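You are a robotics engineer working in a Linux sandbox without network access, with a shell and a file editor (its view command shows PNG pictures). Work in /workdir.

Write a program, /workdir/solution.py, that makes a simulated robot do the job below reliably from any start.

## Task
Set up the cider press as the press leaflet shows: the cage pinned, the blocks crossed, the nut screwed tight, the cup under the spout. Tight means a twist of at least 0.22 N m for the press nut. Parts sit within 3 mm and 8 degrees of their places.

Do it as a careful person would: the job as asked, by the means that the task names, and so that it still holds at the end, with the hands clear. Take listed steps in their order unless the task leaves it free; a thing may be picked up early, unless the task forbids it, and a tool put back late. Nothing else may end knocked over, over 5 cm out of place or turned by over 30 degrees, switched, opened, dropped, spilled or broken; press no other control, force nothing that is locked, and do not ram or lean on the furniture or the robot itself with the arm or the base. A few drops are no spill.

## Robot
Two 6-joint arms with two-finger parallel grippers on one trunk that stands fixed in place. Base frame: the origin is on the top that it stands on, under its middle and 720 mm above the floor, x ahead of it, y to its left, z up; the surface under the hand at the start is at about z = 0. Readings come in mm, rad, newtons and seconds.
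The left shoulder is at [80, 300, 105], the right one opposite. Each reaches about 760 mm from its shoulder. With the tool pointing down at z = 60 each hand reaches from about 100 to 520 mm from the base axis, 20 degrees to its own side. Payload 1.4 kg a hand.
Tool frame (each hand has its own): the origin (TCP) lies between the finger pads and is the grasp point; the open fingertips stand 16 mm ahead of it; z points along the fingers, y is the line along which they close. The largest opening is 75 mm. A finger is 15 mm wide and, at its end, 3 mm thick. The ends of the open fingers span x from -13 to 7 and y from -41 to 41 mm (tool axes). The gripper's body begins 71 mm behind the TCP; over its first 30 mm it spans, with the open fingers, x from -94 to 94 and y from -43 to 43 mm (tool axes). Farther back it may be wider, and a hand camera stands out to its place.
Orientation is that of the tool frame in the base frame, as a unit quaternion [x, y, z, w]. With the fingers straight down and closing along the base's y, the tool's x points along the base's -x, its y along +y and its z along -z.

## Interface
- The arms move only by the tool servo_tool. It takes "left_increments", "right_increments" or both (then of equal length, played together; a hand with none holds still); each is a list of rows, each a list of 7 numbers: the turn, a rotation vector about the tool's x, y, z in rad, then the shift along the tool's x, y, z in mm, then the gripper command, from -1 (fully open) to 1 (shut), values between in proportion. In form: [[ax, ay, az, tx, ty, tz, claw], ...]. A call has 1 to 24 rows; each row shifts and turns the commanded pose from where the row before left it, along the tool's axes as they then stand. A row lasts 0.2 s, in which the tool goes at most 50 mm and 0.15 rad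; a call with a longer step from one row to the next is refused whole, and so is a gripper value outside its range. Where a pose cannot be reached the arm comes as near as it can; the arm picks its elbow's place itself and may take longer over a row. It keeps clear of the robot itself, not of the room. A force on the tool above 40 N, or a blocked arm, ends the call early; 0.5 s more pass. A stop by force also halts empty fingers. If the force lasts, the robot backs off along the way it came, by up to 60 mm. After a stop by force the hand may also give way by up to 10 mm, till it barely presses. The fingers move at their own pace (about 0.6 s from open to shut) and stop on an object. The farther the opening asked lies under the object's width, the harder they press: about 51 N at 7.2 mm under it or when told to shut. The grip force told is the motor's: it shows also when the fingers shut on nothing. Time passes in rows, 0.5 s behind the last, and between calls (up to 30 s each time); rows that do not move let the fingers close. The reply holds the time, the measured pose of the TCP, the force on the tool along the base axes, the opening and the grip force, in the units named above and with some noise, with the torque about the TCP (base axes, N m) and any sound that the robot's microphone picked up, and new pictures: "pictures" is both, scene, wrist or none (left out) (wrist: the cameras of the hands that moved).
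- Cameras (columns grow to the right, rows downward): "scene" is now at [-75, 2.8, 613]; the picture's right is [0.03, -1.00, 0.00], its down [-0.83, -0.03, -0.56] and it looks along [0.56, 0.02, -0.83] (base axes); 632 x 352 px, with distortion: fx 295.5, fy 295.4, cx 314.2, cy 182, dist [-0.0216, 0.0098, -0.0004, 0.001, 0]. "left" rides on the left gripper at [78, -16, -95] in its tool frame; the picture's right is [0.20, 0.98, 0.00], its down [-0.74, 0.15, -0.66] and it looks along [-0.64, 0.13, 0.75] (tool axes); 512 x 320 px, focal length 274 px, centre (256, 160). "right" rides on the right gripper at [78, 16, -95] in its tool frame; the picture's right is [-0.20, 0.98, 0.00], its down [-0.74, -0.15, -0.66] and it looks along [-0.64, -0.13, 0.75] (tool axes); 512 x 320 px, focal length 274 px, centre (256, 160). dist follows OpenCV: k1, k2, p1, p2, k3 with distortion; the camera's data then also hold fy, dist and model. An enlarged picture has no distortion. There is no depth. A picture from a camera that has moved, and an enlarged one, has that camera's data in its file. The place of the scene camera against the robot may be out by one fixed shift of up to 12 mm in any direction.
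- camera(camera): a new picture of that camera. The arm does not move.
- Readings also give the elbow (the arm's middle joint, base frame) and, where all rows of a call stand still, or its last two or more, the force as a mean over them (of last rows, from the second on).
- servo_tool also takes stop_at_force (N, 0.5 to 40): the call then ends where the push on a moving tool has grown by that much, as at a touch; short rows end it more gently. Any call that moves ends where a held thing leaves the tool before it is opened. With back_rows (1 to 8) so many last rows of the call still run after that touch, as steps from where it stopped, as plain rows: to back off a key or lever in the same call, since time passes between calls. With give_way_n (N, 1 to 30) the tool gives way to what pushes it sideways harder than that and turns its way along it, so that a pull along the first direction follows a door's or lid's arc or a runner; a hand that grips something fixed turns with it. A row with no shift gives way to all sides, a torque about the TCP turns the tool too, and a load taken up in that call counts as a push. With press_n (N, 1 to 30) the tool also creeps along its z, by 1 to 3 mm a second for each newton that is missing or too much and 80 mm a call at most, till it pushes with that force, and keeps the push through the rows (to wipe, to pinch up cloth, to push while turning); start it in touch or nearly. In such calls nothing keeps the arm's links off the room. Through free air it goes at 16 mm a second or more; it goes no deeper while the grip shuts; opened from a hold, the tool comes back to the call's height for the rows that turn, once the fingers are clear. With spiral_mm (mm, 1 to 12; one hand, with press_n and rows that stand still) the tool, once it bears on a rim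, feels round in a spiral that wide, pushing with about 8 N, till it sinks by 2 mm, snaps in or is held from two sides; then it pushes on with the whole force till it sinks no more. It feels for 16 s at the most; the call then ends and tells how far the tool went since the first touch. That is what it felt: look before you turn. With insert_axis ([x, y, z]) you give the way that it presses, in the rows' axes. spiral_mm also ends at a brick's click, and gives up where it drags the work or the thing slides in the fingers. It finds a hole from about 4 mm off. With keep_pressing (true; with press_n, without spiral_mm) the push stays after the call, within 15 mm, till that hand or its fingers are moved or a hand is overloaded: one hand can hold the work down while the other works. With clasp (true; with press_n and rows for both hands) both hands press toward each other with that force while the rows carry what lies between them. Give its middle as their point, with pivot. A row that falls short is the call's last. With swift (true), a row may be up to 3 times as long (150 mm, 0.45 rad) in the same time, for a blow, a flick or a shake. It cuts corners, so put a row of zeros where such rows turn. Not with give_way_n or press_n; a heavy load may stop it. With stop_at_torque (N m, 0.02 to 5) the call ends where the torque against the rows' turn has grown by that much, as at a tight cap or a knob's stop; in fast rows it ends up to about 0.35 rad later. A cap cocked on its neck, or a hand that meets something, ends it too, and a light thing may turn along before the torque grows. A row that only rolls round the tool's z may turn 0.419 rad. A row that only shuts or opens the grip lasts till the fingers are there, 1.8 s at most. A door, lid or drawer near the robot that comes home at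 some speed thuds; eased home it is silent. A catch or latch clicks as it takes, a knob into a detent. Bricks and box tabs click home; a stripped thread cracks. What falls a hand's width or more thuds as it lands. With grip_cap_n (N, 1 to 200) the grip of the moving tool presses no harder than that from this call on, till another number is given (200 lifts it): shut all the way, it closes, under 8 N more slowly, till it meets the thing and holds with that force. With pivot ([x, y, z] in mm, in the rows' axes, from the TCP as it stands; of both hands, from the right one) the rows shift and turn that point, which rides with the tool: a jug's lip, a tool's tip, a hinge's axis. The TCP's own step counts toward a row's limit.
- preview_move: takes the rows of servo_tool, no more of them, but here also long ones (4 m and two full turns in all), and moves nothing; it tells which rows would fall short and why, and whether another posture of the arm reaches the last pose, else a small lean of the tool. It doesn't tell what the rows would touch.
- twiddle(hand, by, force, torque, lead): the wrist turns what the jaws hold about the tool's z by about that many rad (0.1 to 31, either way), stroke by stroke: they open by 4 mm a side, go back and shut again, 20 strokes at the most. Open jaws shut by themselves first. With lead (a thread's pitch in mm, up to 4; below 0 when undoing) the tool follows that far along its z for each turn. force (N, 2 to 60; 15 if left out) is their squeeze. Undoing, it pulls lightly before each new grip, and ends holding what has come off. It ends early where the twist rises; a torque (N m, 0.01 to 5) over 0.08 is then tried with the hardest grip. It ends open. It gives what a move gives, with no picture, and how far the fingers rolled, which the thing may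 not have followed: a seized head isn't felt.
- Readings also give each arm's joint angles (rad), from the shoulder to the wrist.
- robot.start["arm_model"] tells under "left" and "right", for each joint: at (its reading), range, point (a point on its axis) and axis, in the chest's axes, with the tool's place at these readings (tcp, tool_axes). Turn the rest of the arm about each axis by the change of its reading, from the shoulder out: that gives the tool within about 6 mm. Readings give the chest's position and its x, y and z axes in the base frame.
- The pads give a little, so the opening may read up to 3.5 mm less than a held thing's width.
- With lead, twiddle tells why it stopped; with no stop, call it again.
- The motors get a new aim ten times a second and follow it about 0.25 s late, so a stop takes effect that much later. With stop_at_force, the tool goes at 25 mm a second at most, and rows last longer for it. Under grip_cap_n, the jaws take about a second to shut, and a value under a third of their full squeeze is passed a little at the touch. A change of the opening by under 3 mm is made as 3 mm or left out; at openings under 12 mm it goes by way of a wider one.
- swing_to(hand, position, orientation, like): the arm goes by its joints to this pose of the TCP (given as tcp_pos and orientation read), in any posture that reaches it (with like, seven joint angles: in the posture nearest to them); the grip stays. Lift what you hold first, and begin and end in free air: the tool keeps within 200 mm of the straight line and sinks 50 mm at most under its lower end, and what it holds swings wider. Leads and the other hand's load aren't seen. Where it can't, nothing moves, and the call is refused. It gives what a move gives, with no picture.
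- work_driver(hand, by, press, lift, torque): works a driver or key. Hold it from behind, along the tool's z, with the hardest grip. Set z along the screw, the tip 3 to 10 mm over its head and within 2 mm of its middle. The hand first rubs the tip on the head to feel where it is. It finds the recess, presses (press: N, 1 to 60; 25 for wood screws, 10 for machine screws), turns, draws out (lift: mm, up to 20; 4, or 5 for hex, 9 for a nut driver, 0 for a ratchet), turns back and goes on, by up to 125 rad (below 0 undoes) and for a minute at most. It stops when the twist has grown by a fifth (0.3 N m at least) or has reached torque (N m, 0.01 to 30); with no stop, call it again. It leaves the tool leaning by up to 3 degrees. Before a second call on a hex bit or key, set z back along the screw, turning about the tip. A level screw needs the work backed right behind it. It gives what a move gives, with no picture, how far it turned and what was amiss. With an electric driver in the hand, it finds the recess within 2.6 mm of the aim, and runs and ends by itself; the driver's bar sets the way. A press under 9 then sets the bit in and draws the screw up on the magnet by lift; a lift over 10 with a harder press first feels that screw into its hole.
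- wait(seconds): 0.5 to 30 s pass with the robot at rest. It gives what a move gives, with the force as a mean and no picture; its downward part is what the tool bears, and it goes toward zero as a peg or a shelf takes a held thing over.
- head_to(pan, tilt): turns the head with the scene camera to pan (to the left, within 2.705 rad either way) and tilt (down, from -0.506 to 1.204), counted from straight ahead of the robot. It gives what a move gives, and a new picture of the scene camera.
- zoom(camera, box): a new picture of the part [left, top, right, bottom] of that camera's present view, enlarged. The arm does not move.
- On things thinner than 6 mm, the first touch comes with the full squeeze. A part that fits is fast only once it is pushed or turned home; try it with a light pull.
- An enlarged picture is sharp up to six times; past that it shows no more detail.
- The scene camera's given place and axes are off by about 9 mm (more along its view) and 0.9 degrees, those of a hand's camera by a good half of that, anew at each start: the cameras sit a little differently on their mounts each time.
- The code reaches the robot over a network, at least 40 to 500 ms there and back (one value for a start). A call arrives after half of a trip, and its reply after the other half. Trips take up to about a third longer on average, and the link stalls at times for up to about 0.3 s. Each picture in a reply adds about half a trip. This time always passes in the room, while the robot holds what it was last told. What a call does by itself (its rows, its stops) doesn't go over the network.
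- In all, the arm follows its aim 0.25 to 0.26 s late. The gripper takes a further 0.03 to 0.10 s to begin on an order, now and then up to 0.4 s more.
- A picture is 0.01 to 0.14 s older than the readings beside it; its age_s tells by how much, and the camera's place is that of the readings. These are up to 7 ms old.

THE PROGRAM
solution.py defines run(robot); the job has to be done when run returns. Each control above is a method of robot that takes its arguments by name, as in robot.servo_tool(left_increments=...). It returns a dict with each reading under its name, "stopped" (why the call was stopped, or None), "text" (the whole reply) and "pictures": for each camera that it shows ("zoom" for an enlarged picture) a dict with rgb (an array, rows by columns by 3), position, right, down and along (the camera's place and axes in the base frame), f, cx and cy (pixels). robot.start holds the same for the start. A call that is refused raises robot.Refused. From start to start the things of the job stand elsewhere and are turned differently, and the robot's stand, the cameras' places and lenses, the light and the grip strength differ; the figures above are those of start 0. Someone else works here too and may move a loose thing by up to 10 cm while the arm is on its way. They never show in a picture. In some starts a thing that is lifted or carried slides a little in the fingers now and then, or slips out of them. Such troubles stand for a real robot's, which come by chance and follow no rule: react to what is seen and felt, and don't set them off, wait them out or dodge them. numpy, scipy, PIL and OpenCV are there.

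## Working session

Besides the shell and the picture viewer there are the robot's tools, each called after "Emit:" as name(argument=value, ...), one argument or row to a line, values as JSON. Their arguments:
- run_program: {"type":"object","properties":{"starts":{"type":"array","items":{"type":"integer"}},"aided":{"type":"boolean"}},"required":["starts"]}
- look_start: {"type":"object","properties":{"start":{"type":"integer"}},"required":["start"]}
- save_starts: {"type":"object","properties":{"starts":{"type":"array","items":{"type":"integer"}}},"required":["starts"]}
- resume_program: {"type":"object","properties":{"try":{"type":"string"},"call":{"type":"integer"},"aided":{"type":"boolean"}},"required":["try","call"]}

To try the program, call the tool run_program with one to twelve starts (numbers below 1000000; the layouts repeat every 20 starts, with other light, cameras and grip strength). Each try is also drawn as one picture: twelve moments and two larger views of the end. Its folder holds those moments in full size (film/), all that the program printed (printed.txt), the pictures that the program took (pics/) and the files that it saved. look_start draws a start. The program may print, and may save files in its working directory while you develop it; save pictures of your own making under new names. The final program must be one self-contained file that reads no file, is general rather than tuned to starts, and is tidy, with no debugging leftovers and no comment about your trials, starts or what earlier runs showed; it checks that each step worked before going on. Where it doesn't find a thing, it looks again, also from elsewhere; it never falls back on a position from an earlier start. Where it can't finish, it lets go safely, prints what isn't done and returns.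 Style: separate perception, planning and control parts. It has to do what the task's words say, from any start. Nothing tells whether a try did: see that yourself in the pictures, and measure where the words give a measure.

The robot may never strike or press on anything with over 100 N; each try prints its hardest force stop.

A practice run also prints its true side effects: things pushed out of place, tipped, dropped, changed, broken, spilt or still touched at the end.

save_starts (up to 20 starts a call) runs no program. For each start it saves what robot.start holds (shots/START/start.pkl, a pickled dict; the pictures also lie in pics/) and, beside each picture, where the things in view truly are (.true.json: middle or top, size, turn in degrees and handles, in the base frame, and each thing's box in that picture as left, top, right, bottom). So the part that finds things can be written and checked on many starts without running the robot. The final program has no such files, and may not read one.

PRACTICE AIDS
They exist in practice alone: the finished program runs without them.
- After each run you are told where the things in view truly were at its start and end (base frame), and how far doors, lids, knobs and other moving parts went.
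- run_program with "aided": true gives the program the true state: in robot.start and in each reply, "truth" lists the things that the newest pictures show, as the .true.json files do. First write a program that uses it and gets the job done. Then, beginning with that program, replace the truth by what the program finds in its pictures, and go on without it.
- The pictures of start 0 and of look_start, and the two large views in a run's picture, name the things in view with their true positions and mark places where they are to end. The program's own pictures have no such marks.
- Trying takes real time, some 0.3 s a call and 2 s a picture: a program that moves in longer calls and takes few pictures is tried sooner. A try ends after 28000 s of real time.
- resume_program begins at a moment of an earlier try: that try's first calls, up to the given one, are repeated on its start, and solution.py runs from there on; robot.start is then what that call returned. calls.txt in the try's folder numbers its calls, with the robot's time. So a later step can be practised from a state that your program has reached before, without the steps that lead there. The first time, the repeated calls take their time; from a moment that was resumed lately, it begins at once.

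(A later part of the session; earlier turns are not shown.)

View /workdir/tmp/all0.png

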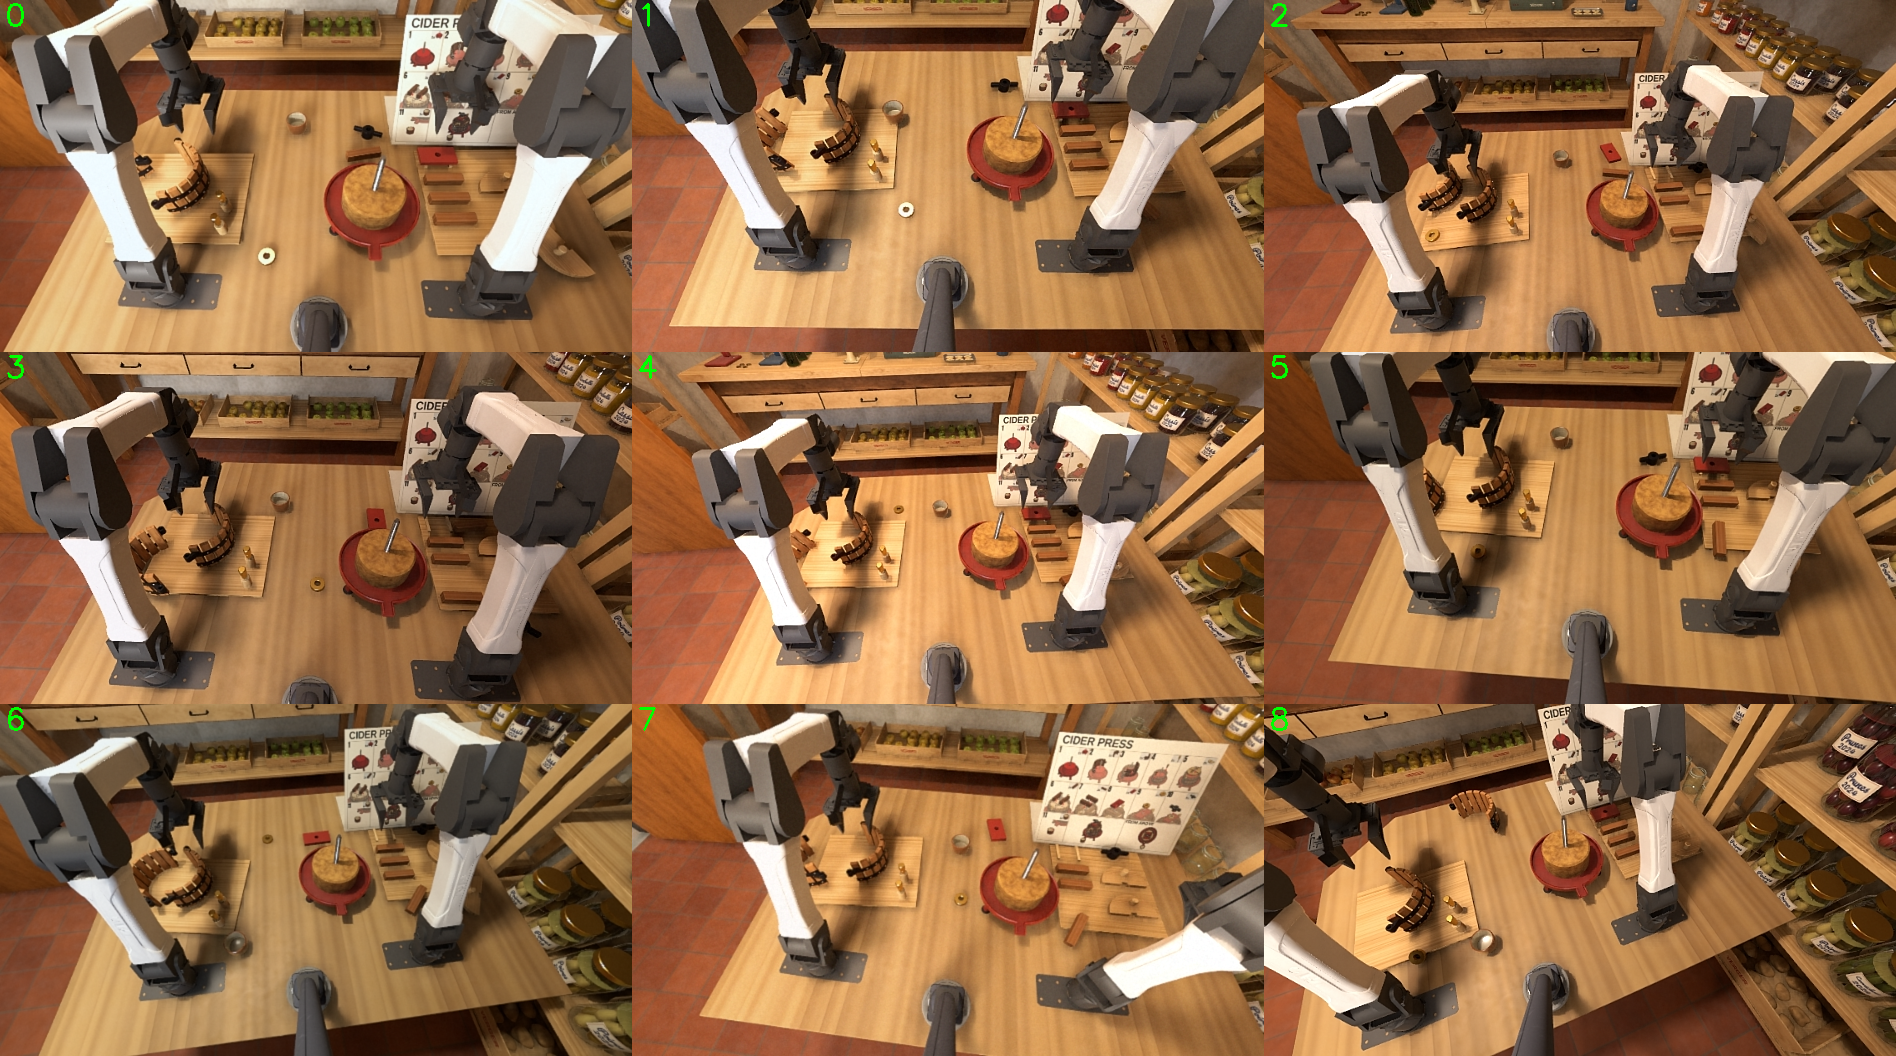

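View /workdir/tmp/all9.png

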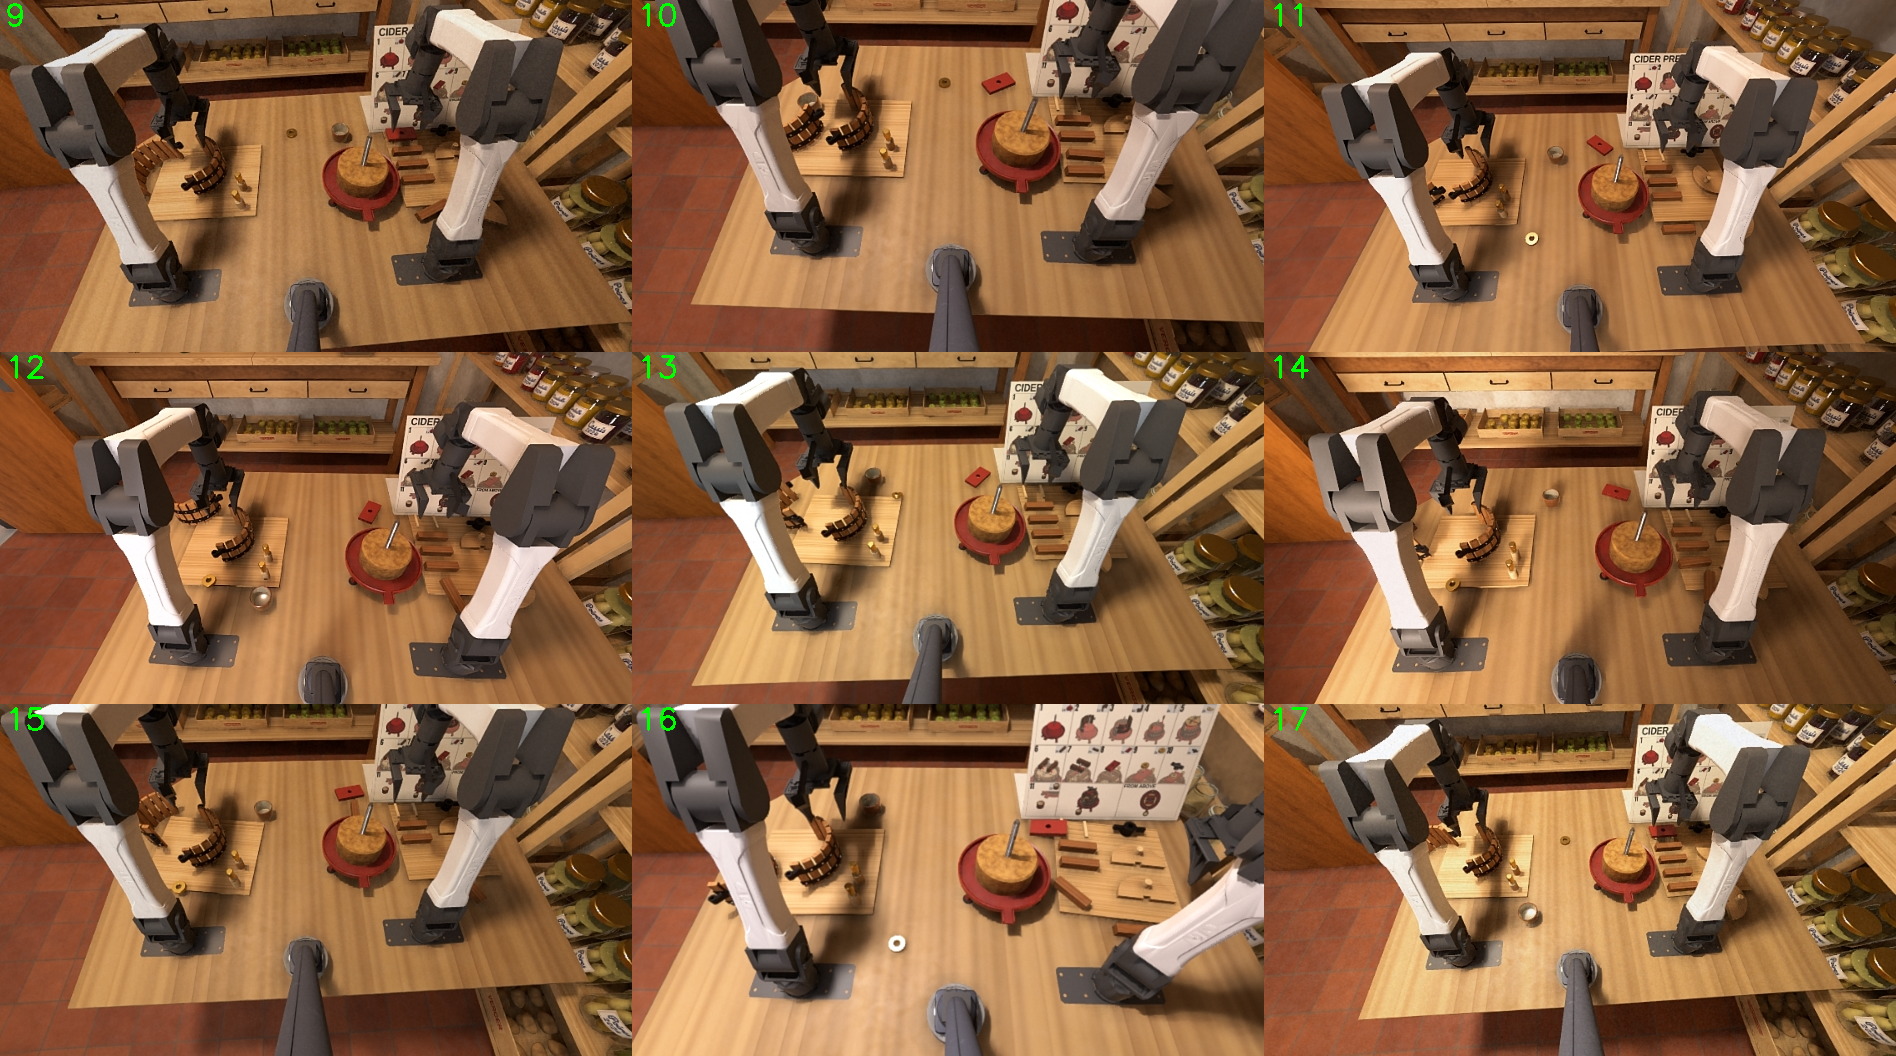

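```bash
cd /workdir; sed -n 151,400p tmp/layouts.txt | sed -E 's/\.0//g; s/\[(84, 190, 85|17, 17, 70|125, 61, 31|88, 22, 22|48, 90, 12|36, 36, 10|56, 53, 38|80, 32, 26|300, 250, 44|270, 280, 17)\]//' | awk '/^--/{printf "\n%s: ",$0; next}{gsub(/^ +/,""); gsub(/ +$/,""); printf "%s; ",$0}' | sed -E 's/ cage half//g; s/half-moon //g; s/pressing //g; s/locking //g; s/thrust //g; s/tasting //g'
```

```text
cup [154, 112, 19]  125 0 [0, 38]; plate [444, -346, 23]  0 0 [17, 29]; washer [180, 272, 14]  -155 34 [-3, 31]; 
-- 9: block board [356, -406, 9]  -90 0 [0, 17]; cage board [352, 273, 22]  -91 0 [0, 44]; lid [194, -464, 23]  -114 8 [0, 45]; lid [392, -462, 26]  -90 0 [10, 41]; high-eyed [371, 259, 53]  -91 0 [10, 95]; pin [254, 165, 45]  -91 0 [10, 80]; pin [309, 164, 45]  -91 0 [10, 80]; low-eyed [387, 423, 49]  -123 6 [-3, 102]; press nut [471, -456, 23]  -90 0 [10, 36]; block [199, -331, 17]  -69 14 [0, 34]; block [293, -321, 21]  -90 0 [10, 32]; block [345, -321, 21]  -90 0 [10, 32]; block [397, -321, 21]  -90 0 [10, 32]; cup [489, -129, 19]  -131 0 [0, 38]; plate [466, -321, 23]  0 0 [17, 29]; washer [518, 26, 5]  -1 0 [0, 10]; 
-- 10: block board [356, -406, 9]  -90 0 [0, 17]; cage board [345, 270, 22]  -90 0 [0, 44]; lid [189, -451, 21]  49 9 [-4, 47]; lid [392, -462, 26]  -90 0 [10, 41]; high-eyed [365, 257, 53]  -90 0 [10, 95]; pin [250, 160, 45]  -90 0 [10, 80]; pin [305, 160, 45]  -90 0 [10, 80]; low-eyed [329, 424, 50]  9 6 [-2, 102]; press nut [471, -456, 23]  -90 0 [10, 36]; block [241, -321, 21]  -90 0 [10, 32]; block [288, -332, 21]  86 0 [10, 32]; block [345, -321, 21]  -90 0 [10, 32]; block [397, -321, 21]  -90 0 [10, 32]; cup [430, 397, 29]  29 0 [10, 48]; plate [547, -133, 6]  -150 0 [0, 12]; washer [546, 29, 5]  -62 0 [0, 10]; 
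-- 11: block board [356, -356, 9]  -90 0 [0, 17]; cage board [345, 320, 22]  -90 0 [0, 44]; lid [185, -443, 21]  100 9 [-2, 43]; lid [346, -414, 26]  30 0 [10, 41]; high-eyed [365, 307, 53]  -90 0 [10, 95]; pin [250, 210, 45]  -90 0 [10, 80]; pin [305, 210, 45]  -90 0 [10, 80]; low-eyed [310, 478, 49]  -23 5 [-2, 101]; press nut [471, -406, 23]  -90 0 [10, 36]; block [191, -282, 11]  91 90 [0, 22]; block [293, -271, 21]  -90 0 [10, 32]; block [345, -271, 21]  -90 0 [10, 32]; block [397, -271, 21]  -90 0 [10, 32]; cup [467, 66, 19]  41 0 [0, 38]; plate [526, -91, 6]  -48 0 [0, 12]; washer [176, 125, 5]  83 0 [0, 10]; 
-- 12: block board [353, -409, 9]  -91 0 [0, 17]; cage board [345, 270, 22]  -90 0 [0, 44]; lid [213, -477, 26]  76 0 [10, 41]; lid [389, -465, 26]  -91 0 [10, 41]; high-eyed [365, 257, 53]  -90 0 [10, 95]; pin [250, 160, 45]  -90 0 [10, 80]; pin [305, 160, 45]  -90 0 [10, 80]; low-eyed [471, 433, 49]  5 6 [-2, 100]; press nut [451, -485, 23]  -91 0 [10, 36]; block [209, -330, 20]  20 12 [0, 40]; block [291, -323, 21]  -91 0 [10, 32]; block [343, -324, 21]  -91 0 [10, 32]; block [395, -324, 21]  -91 0 [10, 32]; cup [181, 159, 19]  125 0 [0, 38]; plate [506, -151, 6]  -118 0 [0, 12]; washer [229, 313, 15]  87 0 [10, 20]; 
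-- 13: block board [336, -415, 9]  -90 0 [0, 17]; cage board [321, 268, 22]  -94 0 [0, 44]; lid [220, -453, 26]  -143 0 [10, 41]; lid [373, -471, 26]  -90 0 [10, 41]; high-eyed [340, 253, 53]  -94 0 [10, 95]; pin [219, 164, 45]  -94 0 [10, 80]; pin [274, 160, 45]  -94 0 [10, 80]; low-eyed [371, 456, 48]  -60 6 [-5, 100]; press nut [451, -466, 23]  -90 0 [10, 36]; block [222, -330, 21]  -90 0 [10, 32]; block [274, -330, 21]  -90 0 [10, 32]; block [326, -330, 21]  -90 0 [10, 32]; block [378, -330, 21]  -90 0 [10, 32]; cup [521, 212, 19]  -151 0 [0, 38]; plate [527, -152, 6]  48 0 [0, 12]; washer [443, 126, 13]  -167 28 [-2, 28]; 
-- 14: block board [340, -421, 9]  -89 0 [0, 17]; cage board [345, 270, 22]  -90 0 [0, 44]; lid [234, -456, 26]  -140 0 [10, 41]; lid [377, -476, 26]  -89 0 [10, 41]; high-eyed [365, 257, 53]  -90 0 [10, 95]; pin [250, 160, 45]  -90 0 [10, 80]; pin [305, 160, 45]  -90 0 [10, 80]; low-eyed [353, 473, 47]  -52 6 [-4, 99]; press nut [456, -470, 23]  -89 0 [10, 36]; block [201, -342, 21]  -18 0 [10, 32]; block [275, -325, 21]  -84 0 [10, 32]; block [329, -336, 21]  -89 0 [10, 32]; block [381, -335, 21]  -89 0 [10, 32]; cup [529, 73, 19]  142 0 [0, 38]; plate [570, -149, 6]  -25 0 [0, 12]; washer [224, 314, 15]  -152 0 [10, 20]; 
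-- 15: block board [346, -425, 9]  -88 0 [0, 17]; cage board [317, 278, 22]  -97 0 [0, 44]; cider press [280, -155, 104] [202, 226, 209] -90 0 [0, 209]; lid [384, -480, 26]  -88 0 [10, 41]; high-eyed [335, 262, 53]  -97 0 [10, 95]; pin [209, 181, 45]  -97 0 [10, 80]; pin [264, 174, 45]  -97 0 [10, 80]; low-eyed [410, 426, 48]  -90 7 [-5, 102]; press nut [462, -471, 23]  -88 0 [10, 36]; block [170, -455, 16]  28 7 [0, 33]; block [333, -340, 21]  -88 0 [10, 32]; block [385, -338, 21]  -88 0 [10, 32]; block [451, -172, 11]  -3 0 [0, 22]; cup [458, 116, 19]  -126 0 [0, 38]; plate [543, -165, 6]  -167 0 [0, 12]; washer [203, 332, 15]  59 0 [10, 20]; 
-- 16: block board [339, -380, 9]  -97 0 [0, 17]; cage board [325, 332, 22]  -89 0 [0, 44]; lid [274, -428, 26]  -97 0 [10, 41]; lid [368, -440, 26]  -97 0 [10, 41]; high-eyed [346, 319, 53]  -89 0 [10, 95]; pin [233, 221, 45]  -89 0 [10, 80]; pin [287, 222, 45]  -89 0 [10, 80]; low-eyed [290, 464, 53]  85 0 [10, 95]; press nut [447, -443, 23]  -97 0 [10, 36]; block [170, -382, 11]  86 90 [0, 22]; block [257, -259, 21]  -139 0 [10, 32]; block [338, -294, 21]  -97 0 [10, 32]; block [390, -300, 21]  -97 0 [10, 32]; cup [530, 232, 19]  64 0 [0, 38]; plate [456, -242, 16]  -12 12 [0, 32]; washer [137, 121, 5]  -97 0 [0, 10]; 
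-- 17: block board [341, -418, 9]  -88 0 [0, 17]; cage board [354, 284, 22]  -92 0 [0, 44]; lid [173, -485, 22]  179 6 [0, 45]; lid [334, -484, 26]  83 0 [10, 41]; high-eyed [373, 270, 53]  -92 0 [10, 95]; pin [255, 177, 45]  -92 0 [10, 80]; pin [310, 175, 45]  -92 0 [10, 80]; low-eyed [403, 463, 49]  -136 7 [-5, 103]; press nut [457, -464, 23]  -88 0 [10, 36]; block [223, -336, 21]  -88 0 [10, 32]; block [275, -335, 21]  -88 0 [10, 32]; block [327, -333, 21]  -88 0 [10, 32]; block [379, -332, 21]  -88 0 [10, 32]; cup [162, 129, 19]  85 0 [0, 38]; plate [448, -329, 23]  2 0 [17, 29]; washer [441, 18, 5]  58 0 [0, 10]; 
-- 18: block board [356, -406, 9]  -90 0 [0, 17]; cage board [350, 269, 22]  -94 0 [0, 44]; lid [240, -506, 26]  -13 0 [10, 41]; lid [392, -462, 26]  -90 0 [10, 41]; high-eyed [369, 254, 53]  -94 0 [10, 95]; pin [247, 166, 45]  -94 0 [10, 80]; pin [302, 162, 45]  -94 0 [10, 80]; low-eyed [414, 409, 49]  -47 5 [-2, 101]; press nut [471, -456, 23]  -90 0 [10, 36]; block [187, -388, 11]  83 90 [0, 22]; block [293, -321, 21]  -90 0 [10, 32]; block [345, -321, 21]  -90 0 [10, 32]; block [397, -321, 21]  -90 0 [10, 32]; cup [465, -96, 19]  158 0 [0, 38]; plate [466, -321, 23]  0 0 [17, 29]; washer [586, 23, 5]  -12 0 [0, 10]; 
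-- 19: cage board [317, 270, 22]  -92 0 [0, 44]; cider press [280, -155, 104] [202, 226, 209] -90 0 [0, 209]; lid [262, -489, 26]  -99 0 [10, 41]; lid [356, -504, 26]  -99 0 [10, 41]; high-eyed [336, 256, 53]  -92 0 [10, 95]; pin [217, 163, 45]  -92 0 [10, 80]; pin [272, 161, 45]  -92 0 [10, 80]; low-eyed [441, 432, 49]  -5 5 [-2, 100]; press nut [434, -511, 23]  -99 0 [10, 36]; block [168, -435, 17]  102 13 [0, 33]; block [220, -335, 21]  -165 0 [10, 32]; block [332, -357, 21]  -99 0 [10, 32]; block [383, -365, 21]  -99 0 [10, 32]; cup [512, 199, 19]  -163 0 [0, 38]; plate [538, -144, 6]  -73 0 [0, 12]; washer [287, 393, 15]  79 0 [10, 20]; 
```

```bash
cd /workdir; cat > solution.py <<'EOF'
import numpy as np, cv2, pickle, time
def run(robot):
    def save(name, r, key):
        p = r["pictures"][key]
        print(name, p["rgb"].shape, {k: v for k, v in p.items() if k != "rgb"})
        cv2.imwrite(name + ".png", p["rgb"][:, :, ::-1])
    t=time.time()
    r = robot.head_to(pan=-0.5, tilt=0.7)
    print(r["text"])
    save("head", r, "scene")
    for i, b in enumerate([(230,70,430,230),(250,80,340,150),(320,80,410,150),(250,120,340,190),(320,120,410,190),(250,160,340,230),(320,160,410,230)]):
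        r = robot.zoom(camera="scene", box=list(b))
        save("z%d" % i, r, "zoom")
    print(r["text"])
    print(time.time()-t)
EOF
```

```text
(no output)
```

Emit:
run_program(
  starts=[7],
  aided=true,
)

```text
start 7: the program ran to its end; ended at 3 s after 8 calls; force stops 0; side effects: none; picture: runs/003_start7/film.png
truly, at the start (base frame, mm): low-eyed cage half middle [310.0, 436.0, 49.0], turned -50.0 degrees; high-eyed cage half middle [364.0, 254.0, 53.0], turned -85.0 degrees; locking pin middle [257.0, 149.0, 45.0], turned -85.0 degrees; half-moon lid middle [297.0, -462.0, 26.0], turned -90.0 degrees; locking pin middle [312.0, 153.0, 45.0], turned -85.0 degrees; half-moon lid middle [392.0, -462.0, 26.0], turned -90.0 degrees; pressing block middle [127.0, -427.0, 11.0], turned -134.0 degrees; pressing block middle [209.0, -304.0, 20.0], turned -28.0 degrees; pressing block middle [345.0, -321.0, 21.0], turned -90.0 degrees; pressing block middle [397.0, -321.0, 21.0], turned -90.0 degrees; thrust plate middle [543.0, -104.0, 6.0], turned -79.0 degrees; thrust washer middle [270.0, -10.0, 5.0], turned 45.0 degrees; tasting cup middle [451.0, 7.0, 19.0], turned -98.0 degrees; press nut middle [471.0, -456.0, 23.0], turned -90.0 degrees; cage board middle [343.0, 266.0, 22.0], turned -85.0 degrees; block board middle [356.0, -406.0, 9.0], turned -90.0 degrees
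truly, at the end (base frame, mm): low-eyed cage half middle [310.0, 436.0, 49.0], turned -50.0 degrees; high-eyed cage half middle [364.0, 254.0, 53.0], turned -85.0 degrees; locking pin middle [257.0, 149.0, 45.0], turned -85.0 degrees; half-moon lid middle [297.0, -462.0, 26.0], turned -90.0 degrees; locking pin middle [312.0, 153.0, 45.0], turned -85.0 degrees; half-moon lid middle [392.0, -462.0, 26.0], turned -90.0 degrees; pressing block middle [127.0, -427.0, 11.0], turned -134.0 degrees; pressing block middle [209.0, -304.0, 20.0], turned -28.0 degrees; pressing block middle [345.0, -321.0, 21.0], turned -90.0 degrees; pressing block middle [397.0, -321.0, 21.0], turned -90.0 degrees; thrust plate middle [543.0, -104.0, 6.0], turned -79.0 degrees; thrust washer middle [270.0, -10.0, 5.0], turned 45.0 degrees; tasting cup middle [451.0, 7.0, 19.0], turned -98.0 degrees; press nut middle [471.0, -456.0, 23.0], turned -90.0 degrees; cage board middle [343.0, 266.0, 22.0], turned -85.0 degrees; block board middle [356.0, -406.0, 9.0], turned -90.0 degrees
03]
right_ft_force: [-0.1, 0.6, 0.2]
right_wrist_torque: [0.0, 0.02, 0.0]
right_finger_gap: 75.0
right_grip_force: 0.1
right_joint angles: [-0.991, 0.031, 0.0, 1.824, 1.283, 1.581, -0.995]
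right_elbow: [76.0, -323.9, 369.1]
chest position: [0.0, 0.1, 105.1]
chest axes: [[1.0, 0.0, 0.0], [0.0, 1.0, 0.0], [0.0, 0.0, 1.0]]
head pan, tilt: [-0.499, 0.698]
head (352, 632, 3) {'position': array([-68.8, -49.9, 639.3]), 'right': array([-0.4793, -0.8776,  0.    ]), 'down': array([-0.5645,  0.3083, -0.7656]), 'along': array([ 0.672 , -0.367 , -0.6433]), 'f': 251.2, 'cx': 314.2, 'cy': 182.0, 'fy': 251.0, 'dist': array([-0.0216,  0.0098, -0.0004,  0.001 ,  0.    ]), 'model': 'radial', 'age_s': 0.046}
z0 (351, 632, 3) {'position': array([-68.8, -49.9, 639.3]), 'right': array([-0.4794, -0.8776,  0.    ]), 'down': array([-0.5645,  0.3084, -0.7657]), 'along': array([ 0.672 , -0.3671, -0.6432]), 'f': 547.8, 'cx': 281.4, 'cy': 245.8, 'age_s': 0.033}
z1 (351, 632, 3) {'position': array([-68.8, -49.9, 639.3]), 'right': array([-0.4794, -0.8776,  0.    ]), 'down': array([-0.5645,  0.3084, -0.7657]), 'along': array([ 0.6719, -0.3671, -0.6432]), 'f': 1251.2, 'cx': 412.4, 'cy': 510.4, 'age_s': 0.021}
z2 (351, 632, 3) {'position': array([-68.8, -49.9, 639.3]), 'right': array([-0.4794, -0.8776,  0.    ]), 'down': array([-0.5645,  0.3084, -0.7657]), 'along': array([ 0.6719, -0.3671, -0.6432]), 'f': 1251.2, 'cx': 61.9, 'cy': 510.4, 'age_s': 0.032}
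z3 (351, 632, 3) {'position': array([-68.8, -49.9, 639.3]), 'right': array([-0.4794, -0.8776,  0.    ]), 'down': array([-0.5645,  0.3084, -0.7657]), 'along': array([ 0.6719, -0.3671, -0.6432]), 'f': 1254.1, 'cx': 412.4, 'cy': 310.7, 'age_s': 0.019}
z4 (351, 632, 3) {'position': array([-68.8, -49.9, 639.3]), 'right': array([-0.4794, -0.8776,  0.    ]), 'down': array([-0.5645,  0.3084, -0.7657]), 'along': array([ 0.6719, -0.3671, -0.6432]), 'f': 1254.1, 'cx': 61.7, 'cy': 310.7, 'age_s': 0.04}
z5 (351, 632, 3) {'position': array([-68.8, -49.9, 639.3]), 'right': array([-0.4794, -0.8776,  0.    ]), 'down': array([-0.5645,  0.3084, -0.7657]), 'along': array([ 0.6719, -0.3671, -0.6432]), 'f': 1254.1, 'cx': 412.4, 'cy': 110.3, 'age_s': 0.038}
z6 (351, 632, 3) {'position': array([-68.8, -49.9, 639.3]), 'right': array([-0.4794, -0.8776,  0.    ]), 'down': array([-0.5645,  0.3084, -0.7657]), 'along': array([ 0.6719, -0.3671, -0.6432]), 'f': 1255.6, 'cx': 61.4, 'cy': 109.9, 'age_s': 0.025}
5.00 times; it has an f, cx and cy of its own
20.02872586250305
```

```bash
cd /workdir; ls runs/003_start7 runs/003_start7/*/ | head -70; cat runs/003_start7/calls.txt; cd runs/003_start7; python3 -c "
import cv2,numpy as np,glob
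f=lambda i: cv2.imread(glob.glob(f'**/z{i}.png',recursive=True)[0])
cv2.imwrite('../../tmp/a.png',np.vstack([np.hstack([f(1),f(2)]),np.hstack([f(3),f(4)]),np.hstack([f(5),f(6)])]))
"
```

```text
runs/003_start7:
calls.txt
film
film.png
head.png
pics
printed.txt
solution.py
z0.png
z1.png
z2.png
z3.png
z4.png
z5.png
z6.png

runs/003_start7/film/:
00_0s.png
01_0s.png
02_0s.png
03_2s.png
04_2s.png
05_2s.png
06_2s.png
07_2s.png
08_2s.png
09_3s.png
10_3s.png
11_3s.png

runs/003_start7/pics/:
000_left.json
000_left.png
000_right.json
000_right.png
000_scene.json
000_scene.png
001_scene.json
001_scene.png
002_zoom.json
002_zoom.png
003_zoom.json
003_zoom.png
004_zoom.json
004_zoom.png
005_zoom.json
005_zoom.png
006_zoom.json
006_zoom.png
007_zoom.json
007_zoom.png
008_zoom.json
008_zoom.png
1 1.5 s head_to
2 1.7 s zoom
3 1.9 s zoom
4 2.2 s zoom
5 2.4 s zoom
6 2.6 s zoom
7 2.8 s zoom
8 3.0 s zoom
```

View /workdir/tmp/a.png

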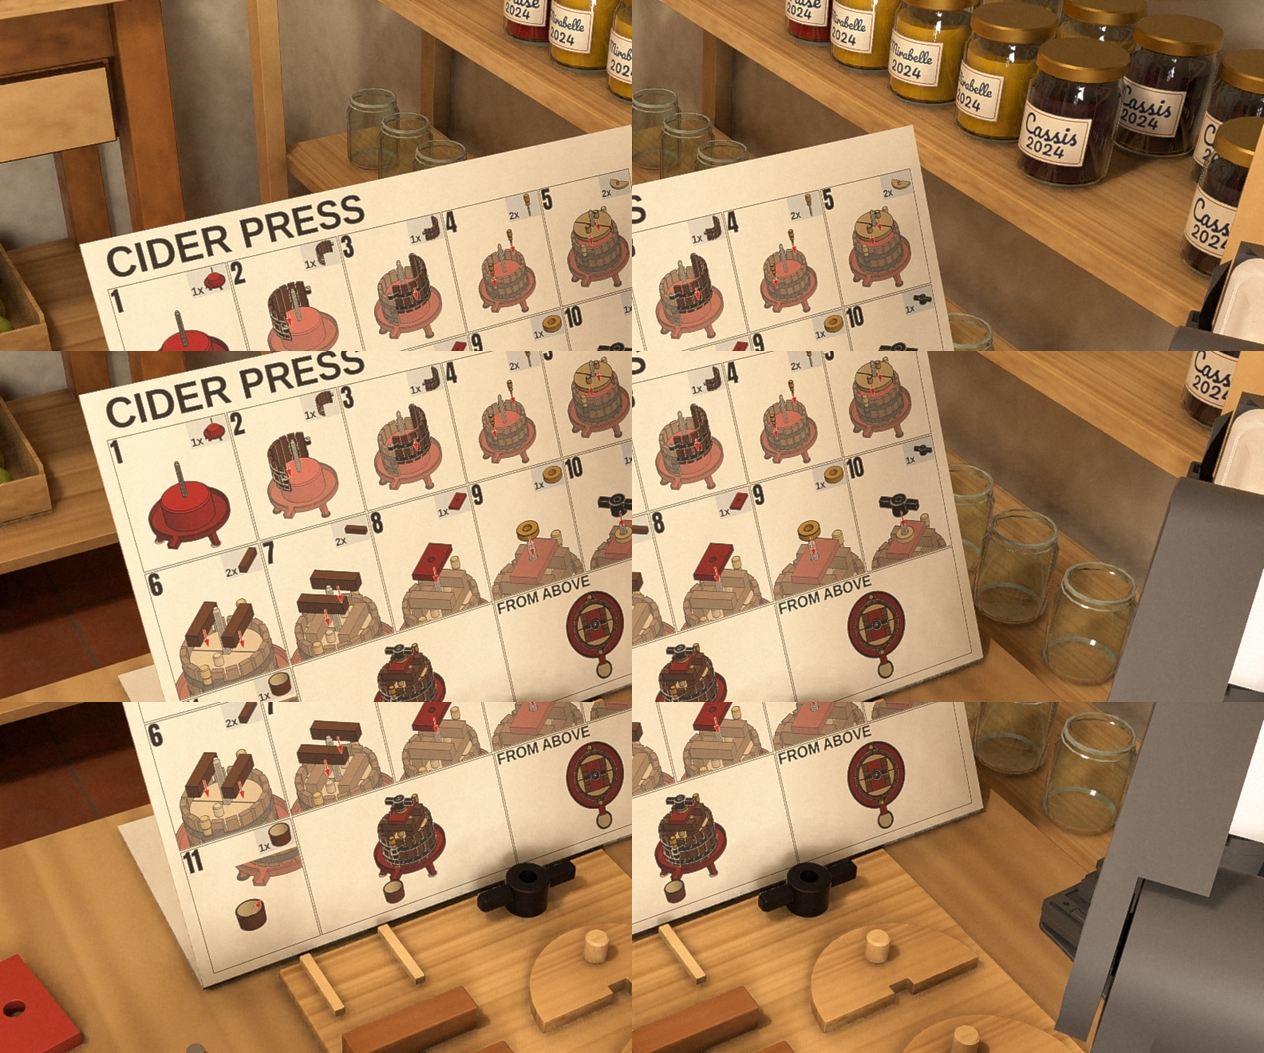

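View /workdir/runs/003_start7/film.png

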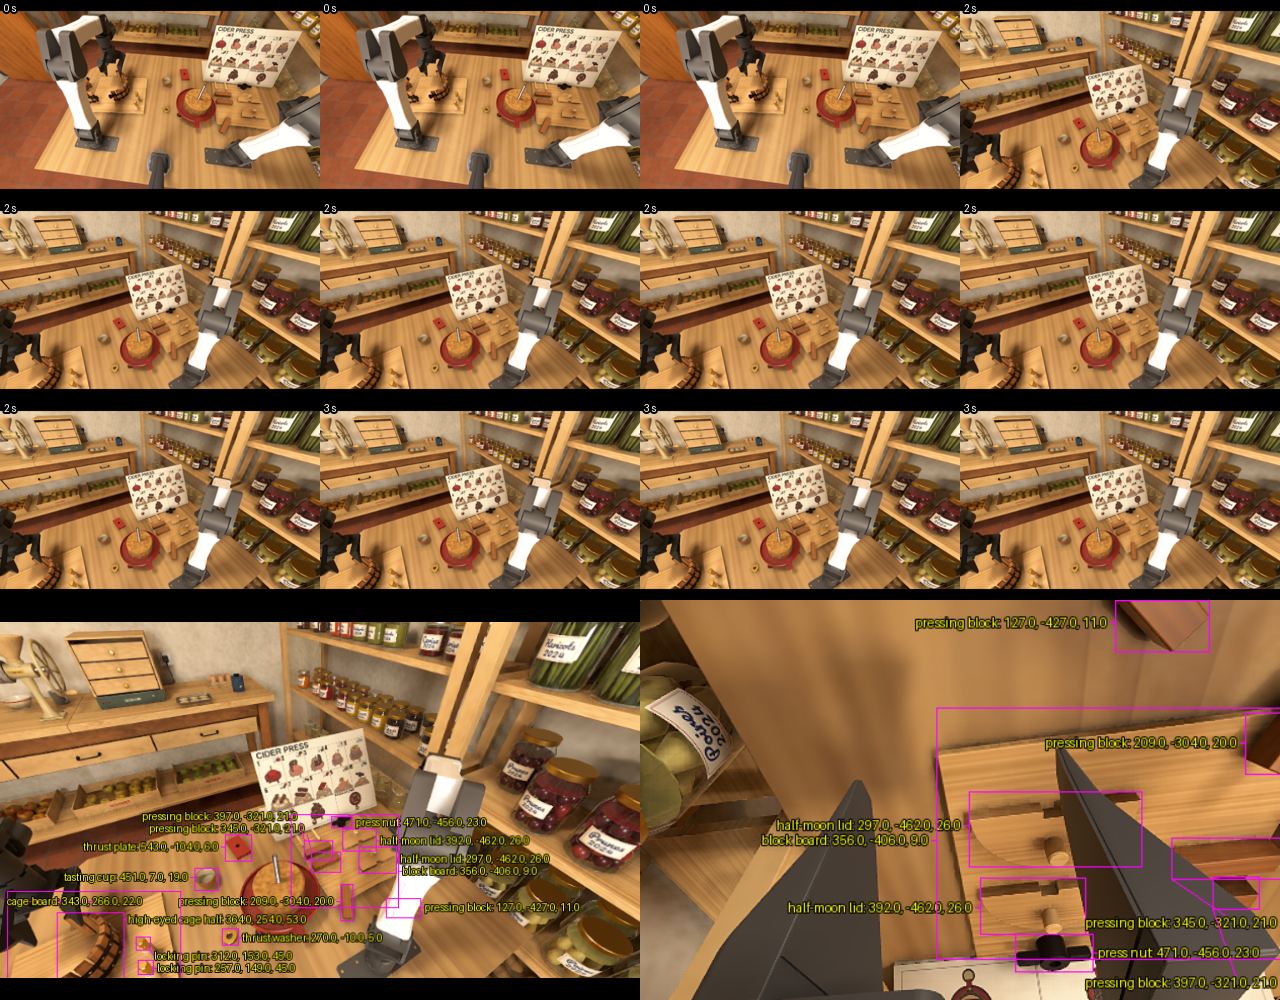

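```bash
cd /workdir; mkdir -p dev; cat > dev/kin.py <<'EOF'
import numpy as np, cv2, pickle, time, math
from scipy.spatial.transform import Rotation as Rot

def rot(v):
    return cv2.Rodrigues(np.asarray(v, float))[0]
def rotvec(R):
    return Rot.from_matrix(R).as_rotvec()
def rx(a): return rot([a, 0, 0])
def ry(a): return rot([0, a, 0])
def rz(a): return rot([0, 0, a])
def pose(p=(0, 0, 0), R=None):
    T = np.eye(4); T[:3, 3] = p
    if R is not None: T[:3, :3] = R
    return T
def inv(T):
    return pose(-T[:3, :3].T @ T[:3, 3], T[:3, :3].T)
def apply(T, P):
    return np.asarray(P, float) @ T[:3, :3].T + T[:3, 3]
def unit(v):
    v = np.asarray(v, float); return v / np.linalg.norm(v)
SIDE = {"left": 1, "right": -1}
LO = np.array([-2.583, -1.535, 0.035, -1.535, 0.035, -2.059])
HI = np.array([3.019, 2.059, 3.054, 1.535, 3.106, 2.059])
UP, FORE, FOFF, WR = 264.0, 252.24, 0.2402, 74.0
TCPW = np.array([44.0, 0, 166.2])
def frames(hand, q):
    s = SIDE[hand]
    T1 = pose([60, 300 * s, 105], rz(-s * q[0]))
    T2 = T1 @ pose([20, 0, 0], ry(q[1]))
    T3 = T2 @ pose([0, 0, UP], ry(q[2]))
    T4 = T3 @ pose([-60, 0, 245], ry(q[3]))
    T5 = T4 @ pose([0, 0, WR], rx(-s * (q[4] - np.pi / 2)))
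    T6 = T5 @ pose([0, 0, 0], rz(-s * q[5]))
    return [T1, T2, T3, T4, T5, T6, T6 @ pose(TCPW)]
def fk(hand, q): return frames(hand, q)[-1]
def ik(hand, T):
    s = SIDE[hand]
    W = T[:3, 3] - T[:3, :3] @ TCPW - [60, 300 * s, 105]
    a = math.atan2(W[1], W[0])
    R = rz(-a) @ T[:3, :3]
    b = math.asin(np.clip(-R[1, 2], -1, 1))
    pitch = math.atan2(R[0, 2], R[2, 2])
    if pitch < -1: pitch += 2 * np.pi
    c = math.atan2(R[1, 0], R[1, 1])
    r = math.hypot(W[0], W[1]) - 20 - WR * math.sin(pitch); h = W[2] - WR * math.cos(pitch)
    k = (r * r + h * h - UP ** 2 - FORE ** 2) / (2 * UP * FORE)
    if abs(k) > 1: return None
    e = math.acos(k)
    q2 = math.atan2(r, h) - math.atan2(FORE * math.sin(e), UP + FORE * math.cos(e))
    q3 = e + FOFF
    return np.array([-s * a, q2, q3, pitch - q2 - q3, np.pi / 2 - s * b, -s * c])
def margin(hand, T):
    q = ik(hand, T)
    if q is None: return -9
    return min((q - LO).min(), (HI - q).min(), q[2] - FOFF - 0.2)
def tool(p, yaw=0, pitch=0):
    "fingers down, leaning forward by pitch, heading yaw"
    return pose(p, rz(yaw) @ ry(np.pi - pitch))
def read_pose(r, hand):
    return pose(r[hand + "_tcp_pos"], Rot.from_quat(r[hand + "_orientation"]).as_matrix())
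def read_q(r, hand):
    return np.array(r[hand + "_joint angles"])[[0, 1, 3, 4, 5, 6]]
def cam_pose(p):
    R = np.array([p["right"], p["down"], p["along"]]).T
    u, _, v = np.linalg.svd(R)
    return pose(p["position"], u @ v)
EOF
cat > tmp/t.py <<'EOF'
import sys; sys.path.insert(0,'dev')
from kin import *
np.set_printoptions(precision=4,suppress=True,linewidth=150)
for i in (0,7,8,16,19):
    s=pickle.load(open(f'shots/{i}/start.pkl','rb'))
    for h in SIDE:
        T=read_pose(s,h); q=read_q(s,h)
        D=inv(T)@fk(h,q)
        print(i,h,D[:3,3],rotvec(D[:3,:3]),ik(h,T)-q)
        C=inv(T)@cam_pose(s['pictures'][h])
        if i==0: print(C)
for z in (130,150,170,190,210,230,250):
    out=[]
    for yaw in range(-90,181,30):
        for pit in range(0,80):
            if margin('right',tool([280,-155,z],np.radians(yaw),np.radians(pit)))>0.03: break
        out.append(pit)
    print(z,out)
EOF
python3 tmp/t.py
```

```text
0 left [ 0.014  -0.5345 -0.2755] [0.0006 0.0005 0.002 ] [-0.0013 -0.0005  0.0017 -0.0017  0.0006  0.0006]
[[  0.2019  -0.7389  -0.6429  76.8565]
 [  0.9794   0.1519   0.1329 -16.3312]
 [ -0.0006  -0.6565   0.7544 -95.0675]
 [  0.       0.       0.       1.    ]]
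0 right [-0.5022  0.5593 -0.5304] [-0.0006 -0.0026  0.0001] [-0.0012  0.0002  0.0023  0.0001  0.0006 -0.0012]
[[ -0.2039  -0.7382  -0.6431  77.3454]
 [  0.979   -0.1549  -0.1326  15.0352]
 [ -0.0017  -0.6566   0.7542 -94.6632]
 [  0.       0.       0.       1.    ]]
7 left [ 0.0653  0.0513 -0.3832] [ 0.0007 -0.0005 -0.0001] [ 0.0004  0.0008  0.0005 -0.0008  0.0007  0.0004]
7 right [-0.0499 -0.1171 -0.27  ] [0.0006 0.0006 0.    ] [-0.0004 -0.0003  0.0013 -0.0008 -0.0008 -0.0004]
8 left [-0.1054 -0.2921 -0.0492] [-0.0003 -0.0016 -0.    ] [-0.0009  0.0011 -0.0011  0.0016 -0.0003 -0.0009]
8 right [ 0.335  -0.1279 -0.0839] [0.0012 0.0024 0.0001] [-0.0002 -0.0011  0.0015 -0.0028 -0.0012 -0.0002]
16 left [ 0.0909  0.1608 -0.1261] [ 0.0007  0.0005 -0.0001] [ 0.0007 -0.0001  0.0006 -0.001   0.0007  0.0007]
16 right [0.2998 0.1539 0.4045] [-0.0009  0.0016 -0.    ] [ 0.0001 -0.0004 -0.0014  0.0001 -0.0005  0.0001]
19 left [-0.1844  0.325   0.0581] [-0.0014  0.0005 -0.0001] [ 0.0002 -0.0012  0.0015 -0.0007 -0.0014  0.0001]
19 right [ 0.4074 -0.0354  0.2149] [ 0.0015  0.0024 -0.0019] [-0.0008 -0.0007 -0.0003 -0.0015 -0.0014  0.0012]
130 [0, 0, 0, 0, 0, 0, 0, 0, 0, 79]
150 [0, 0, 0, 0, 0, 0, 0, 0, 0, 79]
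170 [0, 0, 0, 0, 1, 0, 0, 0, 0, 79]
190 [79, 79, 11, 6, 5, 6, 9, 79, 79, 79]
210 [79, 79, 26, 12, 10, 11, 19, 79, 79, 79]
230 [79, 79, 79, 18, 15, 17, 30, 79, 79, 79]
250 [79, 79, 79, 24, 20, 22, 46, 79, 79, 79]
```

```bash
cd /workdir; cat > dev/explore.py <<'EOF'
np.set_printoptions(precision=3, suppress=True, linewidth=170)
CAM = {h: pose([78, -16 * s, -95], np.array([[0.2019 * s, 0.9794, 0], [-0.7389, 0.1525 * s, -0.6565], [-0.6429, 0.1327 * s, 0.7544]]).T) for h, s in SIDE.items()}
class X:
    def __init__(self, robot):
        self.robot = robot; self.r = robot.start; self.log = []; self.n = 0
        self.claw = {"left": -1, "right": -1}
        self.cmd = {h: read_pose(self.r, h) for h in SIDE}
    def call(self, name, **kw):
        t = time.time()
        r = getattr(self.robot, name)(**kw)
        self.r = r
        e = {k: v for k, v in r.items() if k != "pictures"}
        e["call"] = (name, kw); e["real"] = time.time() - t
        self.log.append(e)
        return r
    def snap(self, name, cam, box=None):
        r = self.call("zoom", camera=cam, box=[float(b) for b in box]) if box is not None else self.call("camera", camera=cam)
        p = list(r["pictures"].values())[0]
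        cv2.imwrite("im_%s.png" % name, p["rgb"][:, :, ::-1])
        self.log[-1]["pic"] = {k: v for k, v in p.items() if k != "rgb"}; self.log[-1]["name"] = name; self.log[-1]["cam"] = cam
        return p
    def done(self):
        pickle.dump(self.log, open("log.pkl", "wb"))
    def rows(self, hand, path, T0):
        out = []
        for T in path:
            D = inv(T0) @ T
            out.append([float(v) for v in rotvec(D[:3, :3])] + [float(v) for v in D[:3, 3]] + [self.claw[hand]])
            T0 = T
        return out
    def move(self, hand, T, joint=True, step=35, turn=0.11, **kw):
        T0 = read_pose(self.r, hand)
        q0, q1 = ik(hand, T0), ik(hand, T)
        for n in range(1, 400):
            if joint:
                path = [fk(hand, q0 + (q1 - q0) * (i + 1) / n) for i in range(n)]
            else:
                D = inv(T0) @ T; w = rotvec(D[:3, :3])
                path = [T0 @ pose(D[:3, 3] * (i + 1) / n, rot(w * (i + 1) / n)) for i in range(n)]
            rows = np.array(self.rows(hand, path, T0))
            if np.linalg.norm(rows[:, :3], axis=1).max() < turn and np.linalg.norm(rows[:, 3:6], axis=1).max() < step: break
        rows = rows.tolist()
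        for i in range(0, len(rows), 24):
            r = self.call("servo_tool", **{hand + "_increments": rows[i:i + 24]}, **kw)
            if r["stopped"]: print("STOP", r["stopped"]); break
        D = inv(T) @ read_pose(r, hand)
        print(hand, "to", T[:3, 3], "err", read_pose(r, hand)[:3, 3] - T[:3, 3], np.degrees(rotvec(D[:3, :3])), "F", r[hand + "_ft_force"], len(rows))
        return r
    def look_pose(self, hand, eye, target, px=(256, 75)):
        d = unit(np.array(target, float) - eye)
        v = CAM[hand][:3, :3] @ unit([px[0] - 256, px[1] - 160, 274.1])
        ax = np.cross(v, d); R0 = rot(unit(ax) * math.acos(v @ d))
        best = None
        for a in np.radians(np.arange(0, 360, 5)):
            R = rot(d * a) @ R0
            T = pose(np.array(eye) - R @ CAM[hand][:3, 3], R)
            m = margin(hand, T)
            if m > 0.04:
                q = ik(hand, T); c = abs(q[5]) + abs(q[4] - 1.57) - min(m, 0.3) * 3
                if best is None or c < best[0]: best = (c, T)
        return None if best is None else best[1]
    def zoom_at(self, name, cam, P, k, ref):
        c = apply(inv(cam_pose(ref)), P)
        u, v = ref["cx"] + ref["f"] * c[0] / c[2], ref["cy"] + ref["f"] * c[1] / c[2]
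        H, W = ref["rgb"].shape[:2]; w, h = W / k / 2, H / k / 2
        u = np.clip(u, w, W - w); v = np.clip(v, h, H - h)
        return self.snap(name, cam, [u - w, v - h, u + w, v + h])
EOF
cat > tmp/main.py <<'EOF'
def run(robot):
    x = X(robot); t0 = time.time()
    try:
        h = "right"
        T = read_pose(x.r, h)
        x.move(h, tool([200, -500, 220], -1.0, 0.5))
        for i in range(3):
            r = x.call("servo_tool", right_increments=[[0, 0, 0, 0, 0, 0, -1]] * 2)
            print(r["right_tcp_pos"], r["right_ft_force"], r["clock"])
        for i in range(4):
            r = x.call("servo_tool", right_increments=[[0, 0, 0, 1, 0, 0, -1]])
            print(r["right_tcp_pos"], r["right_ft_force"], r["clock"])
        print(r["text"])
        T = x.look_pose(h, [340, -390, 250], [550, -390, 120], (256, 90))
        x.move(h, T)
        p = x.snap("leaf", h)
        for j, z in enumerate((45, 115, 185)):
            for i, y in enumerate((-230, -310, -390, -470, -550)):
                x.zoom_at("leaf%d%d" % (j, i), h, [500 + z * 0.45, y, z], 3.0, p)
        x.move("left", tool([380, 300, 220], 0, 0.5))
        for i, eye in enumerate(([200, 60, 220], [330, 80, 200])):
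            T = x.look_pose("left", eye, [280, -155, 100], (256, 90))
            print(T)
            x.move("left", T)
            p = x.snap("pl%d" % i, "left")
            x.zoom_at("pl%dz" % i, "left", [280, -155, 180], 4, p)
            x.zoom_at("pl%dy" % i, "left", [280, -155, 70], 2, p)
        p = x.call("head_to", pan=-0.3, tilt=1.0)["pictures"]["scene"]
        x.zoom_at("s_press", "scene", [280, -155, 100], 2.5, p)
    finally:
        x.done(); print(time.time() - t0, [(e["call"][0], round(e["real"], 1)) for e in x.log])
EOF
cat dev/kin.py dev/explore.py tmp/main.py > solution.py
```

```text
(no output)
```

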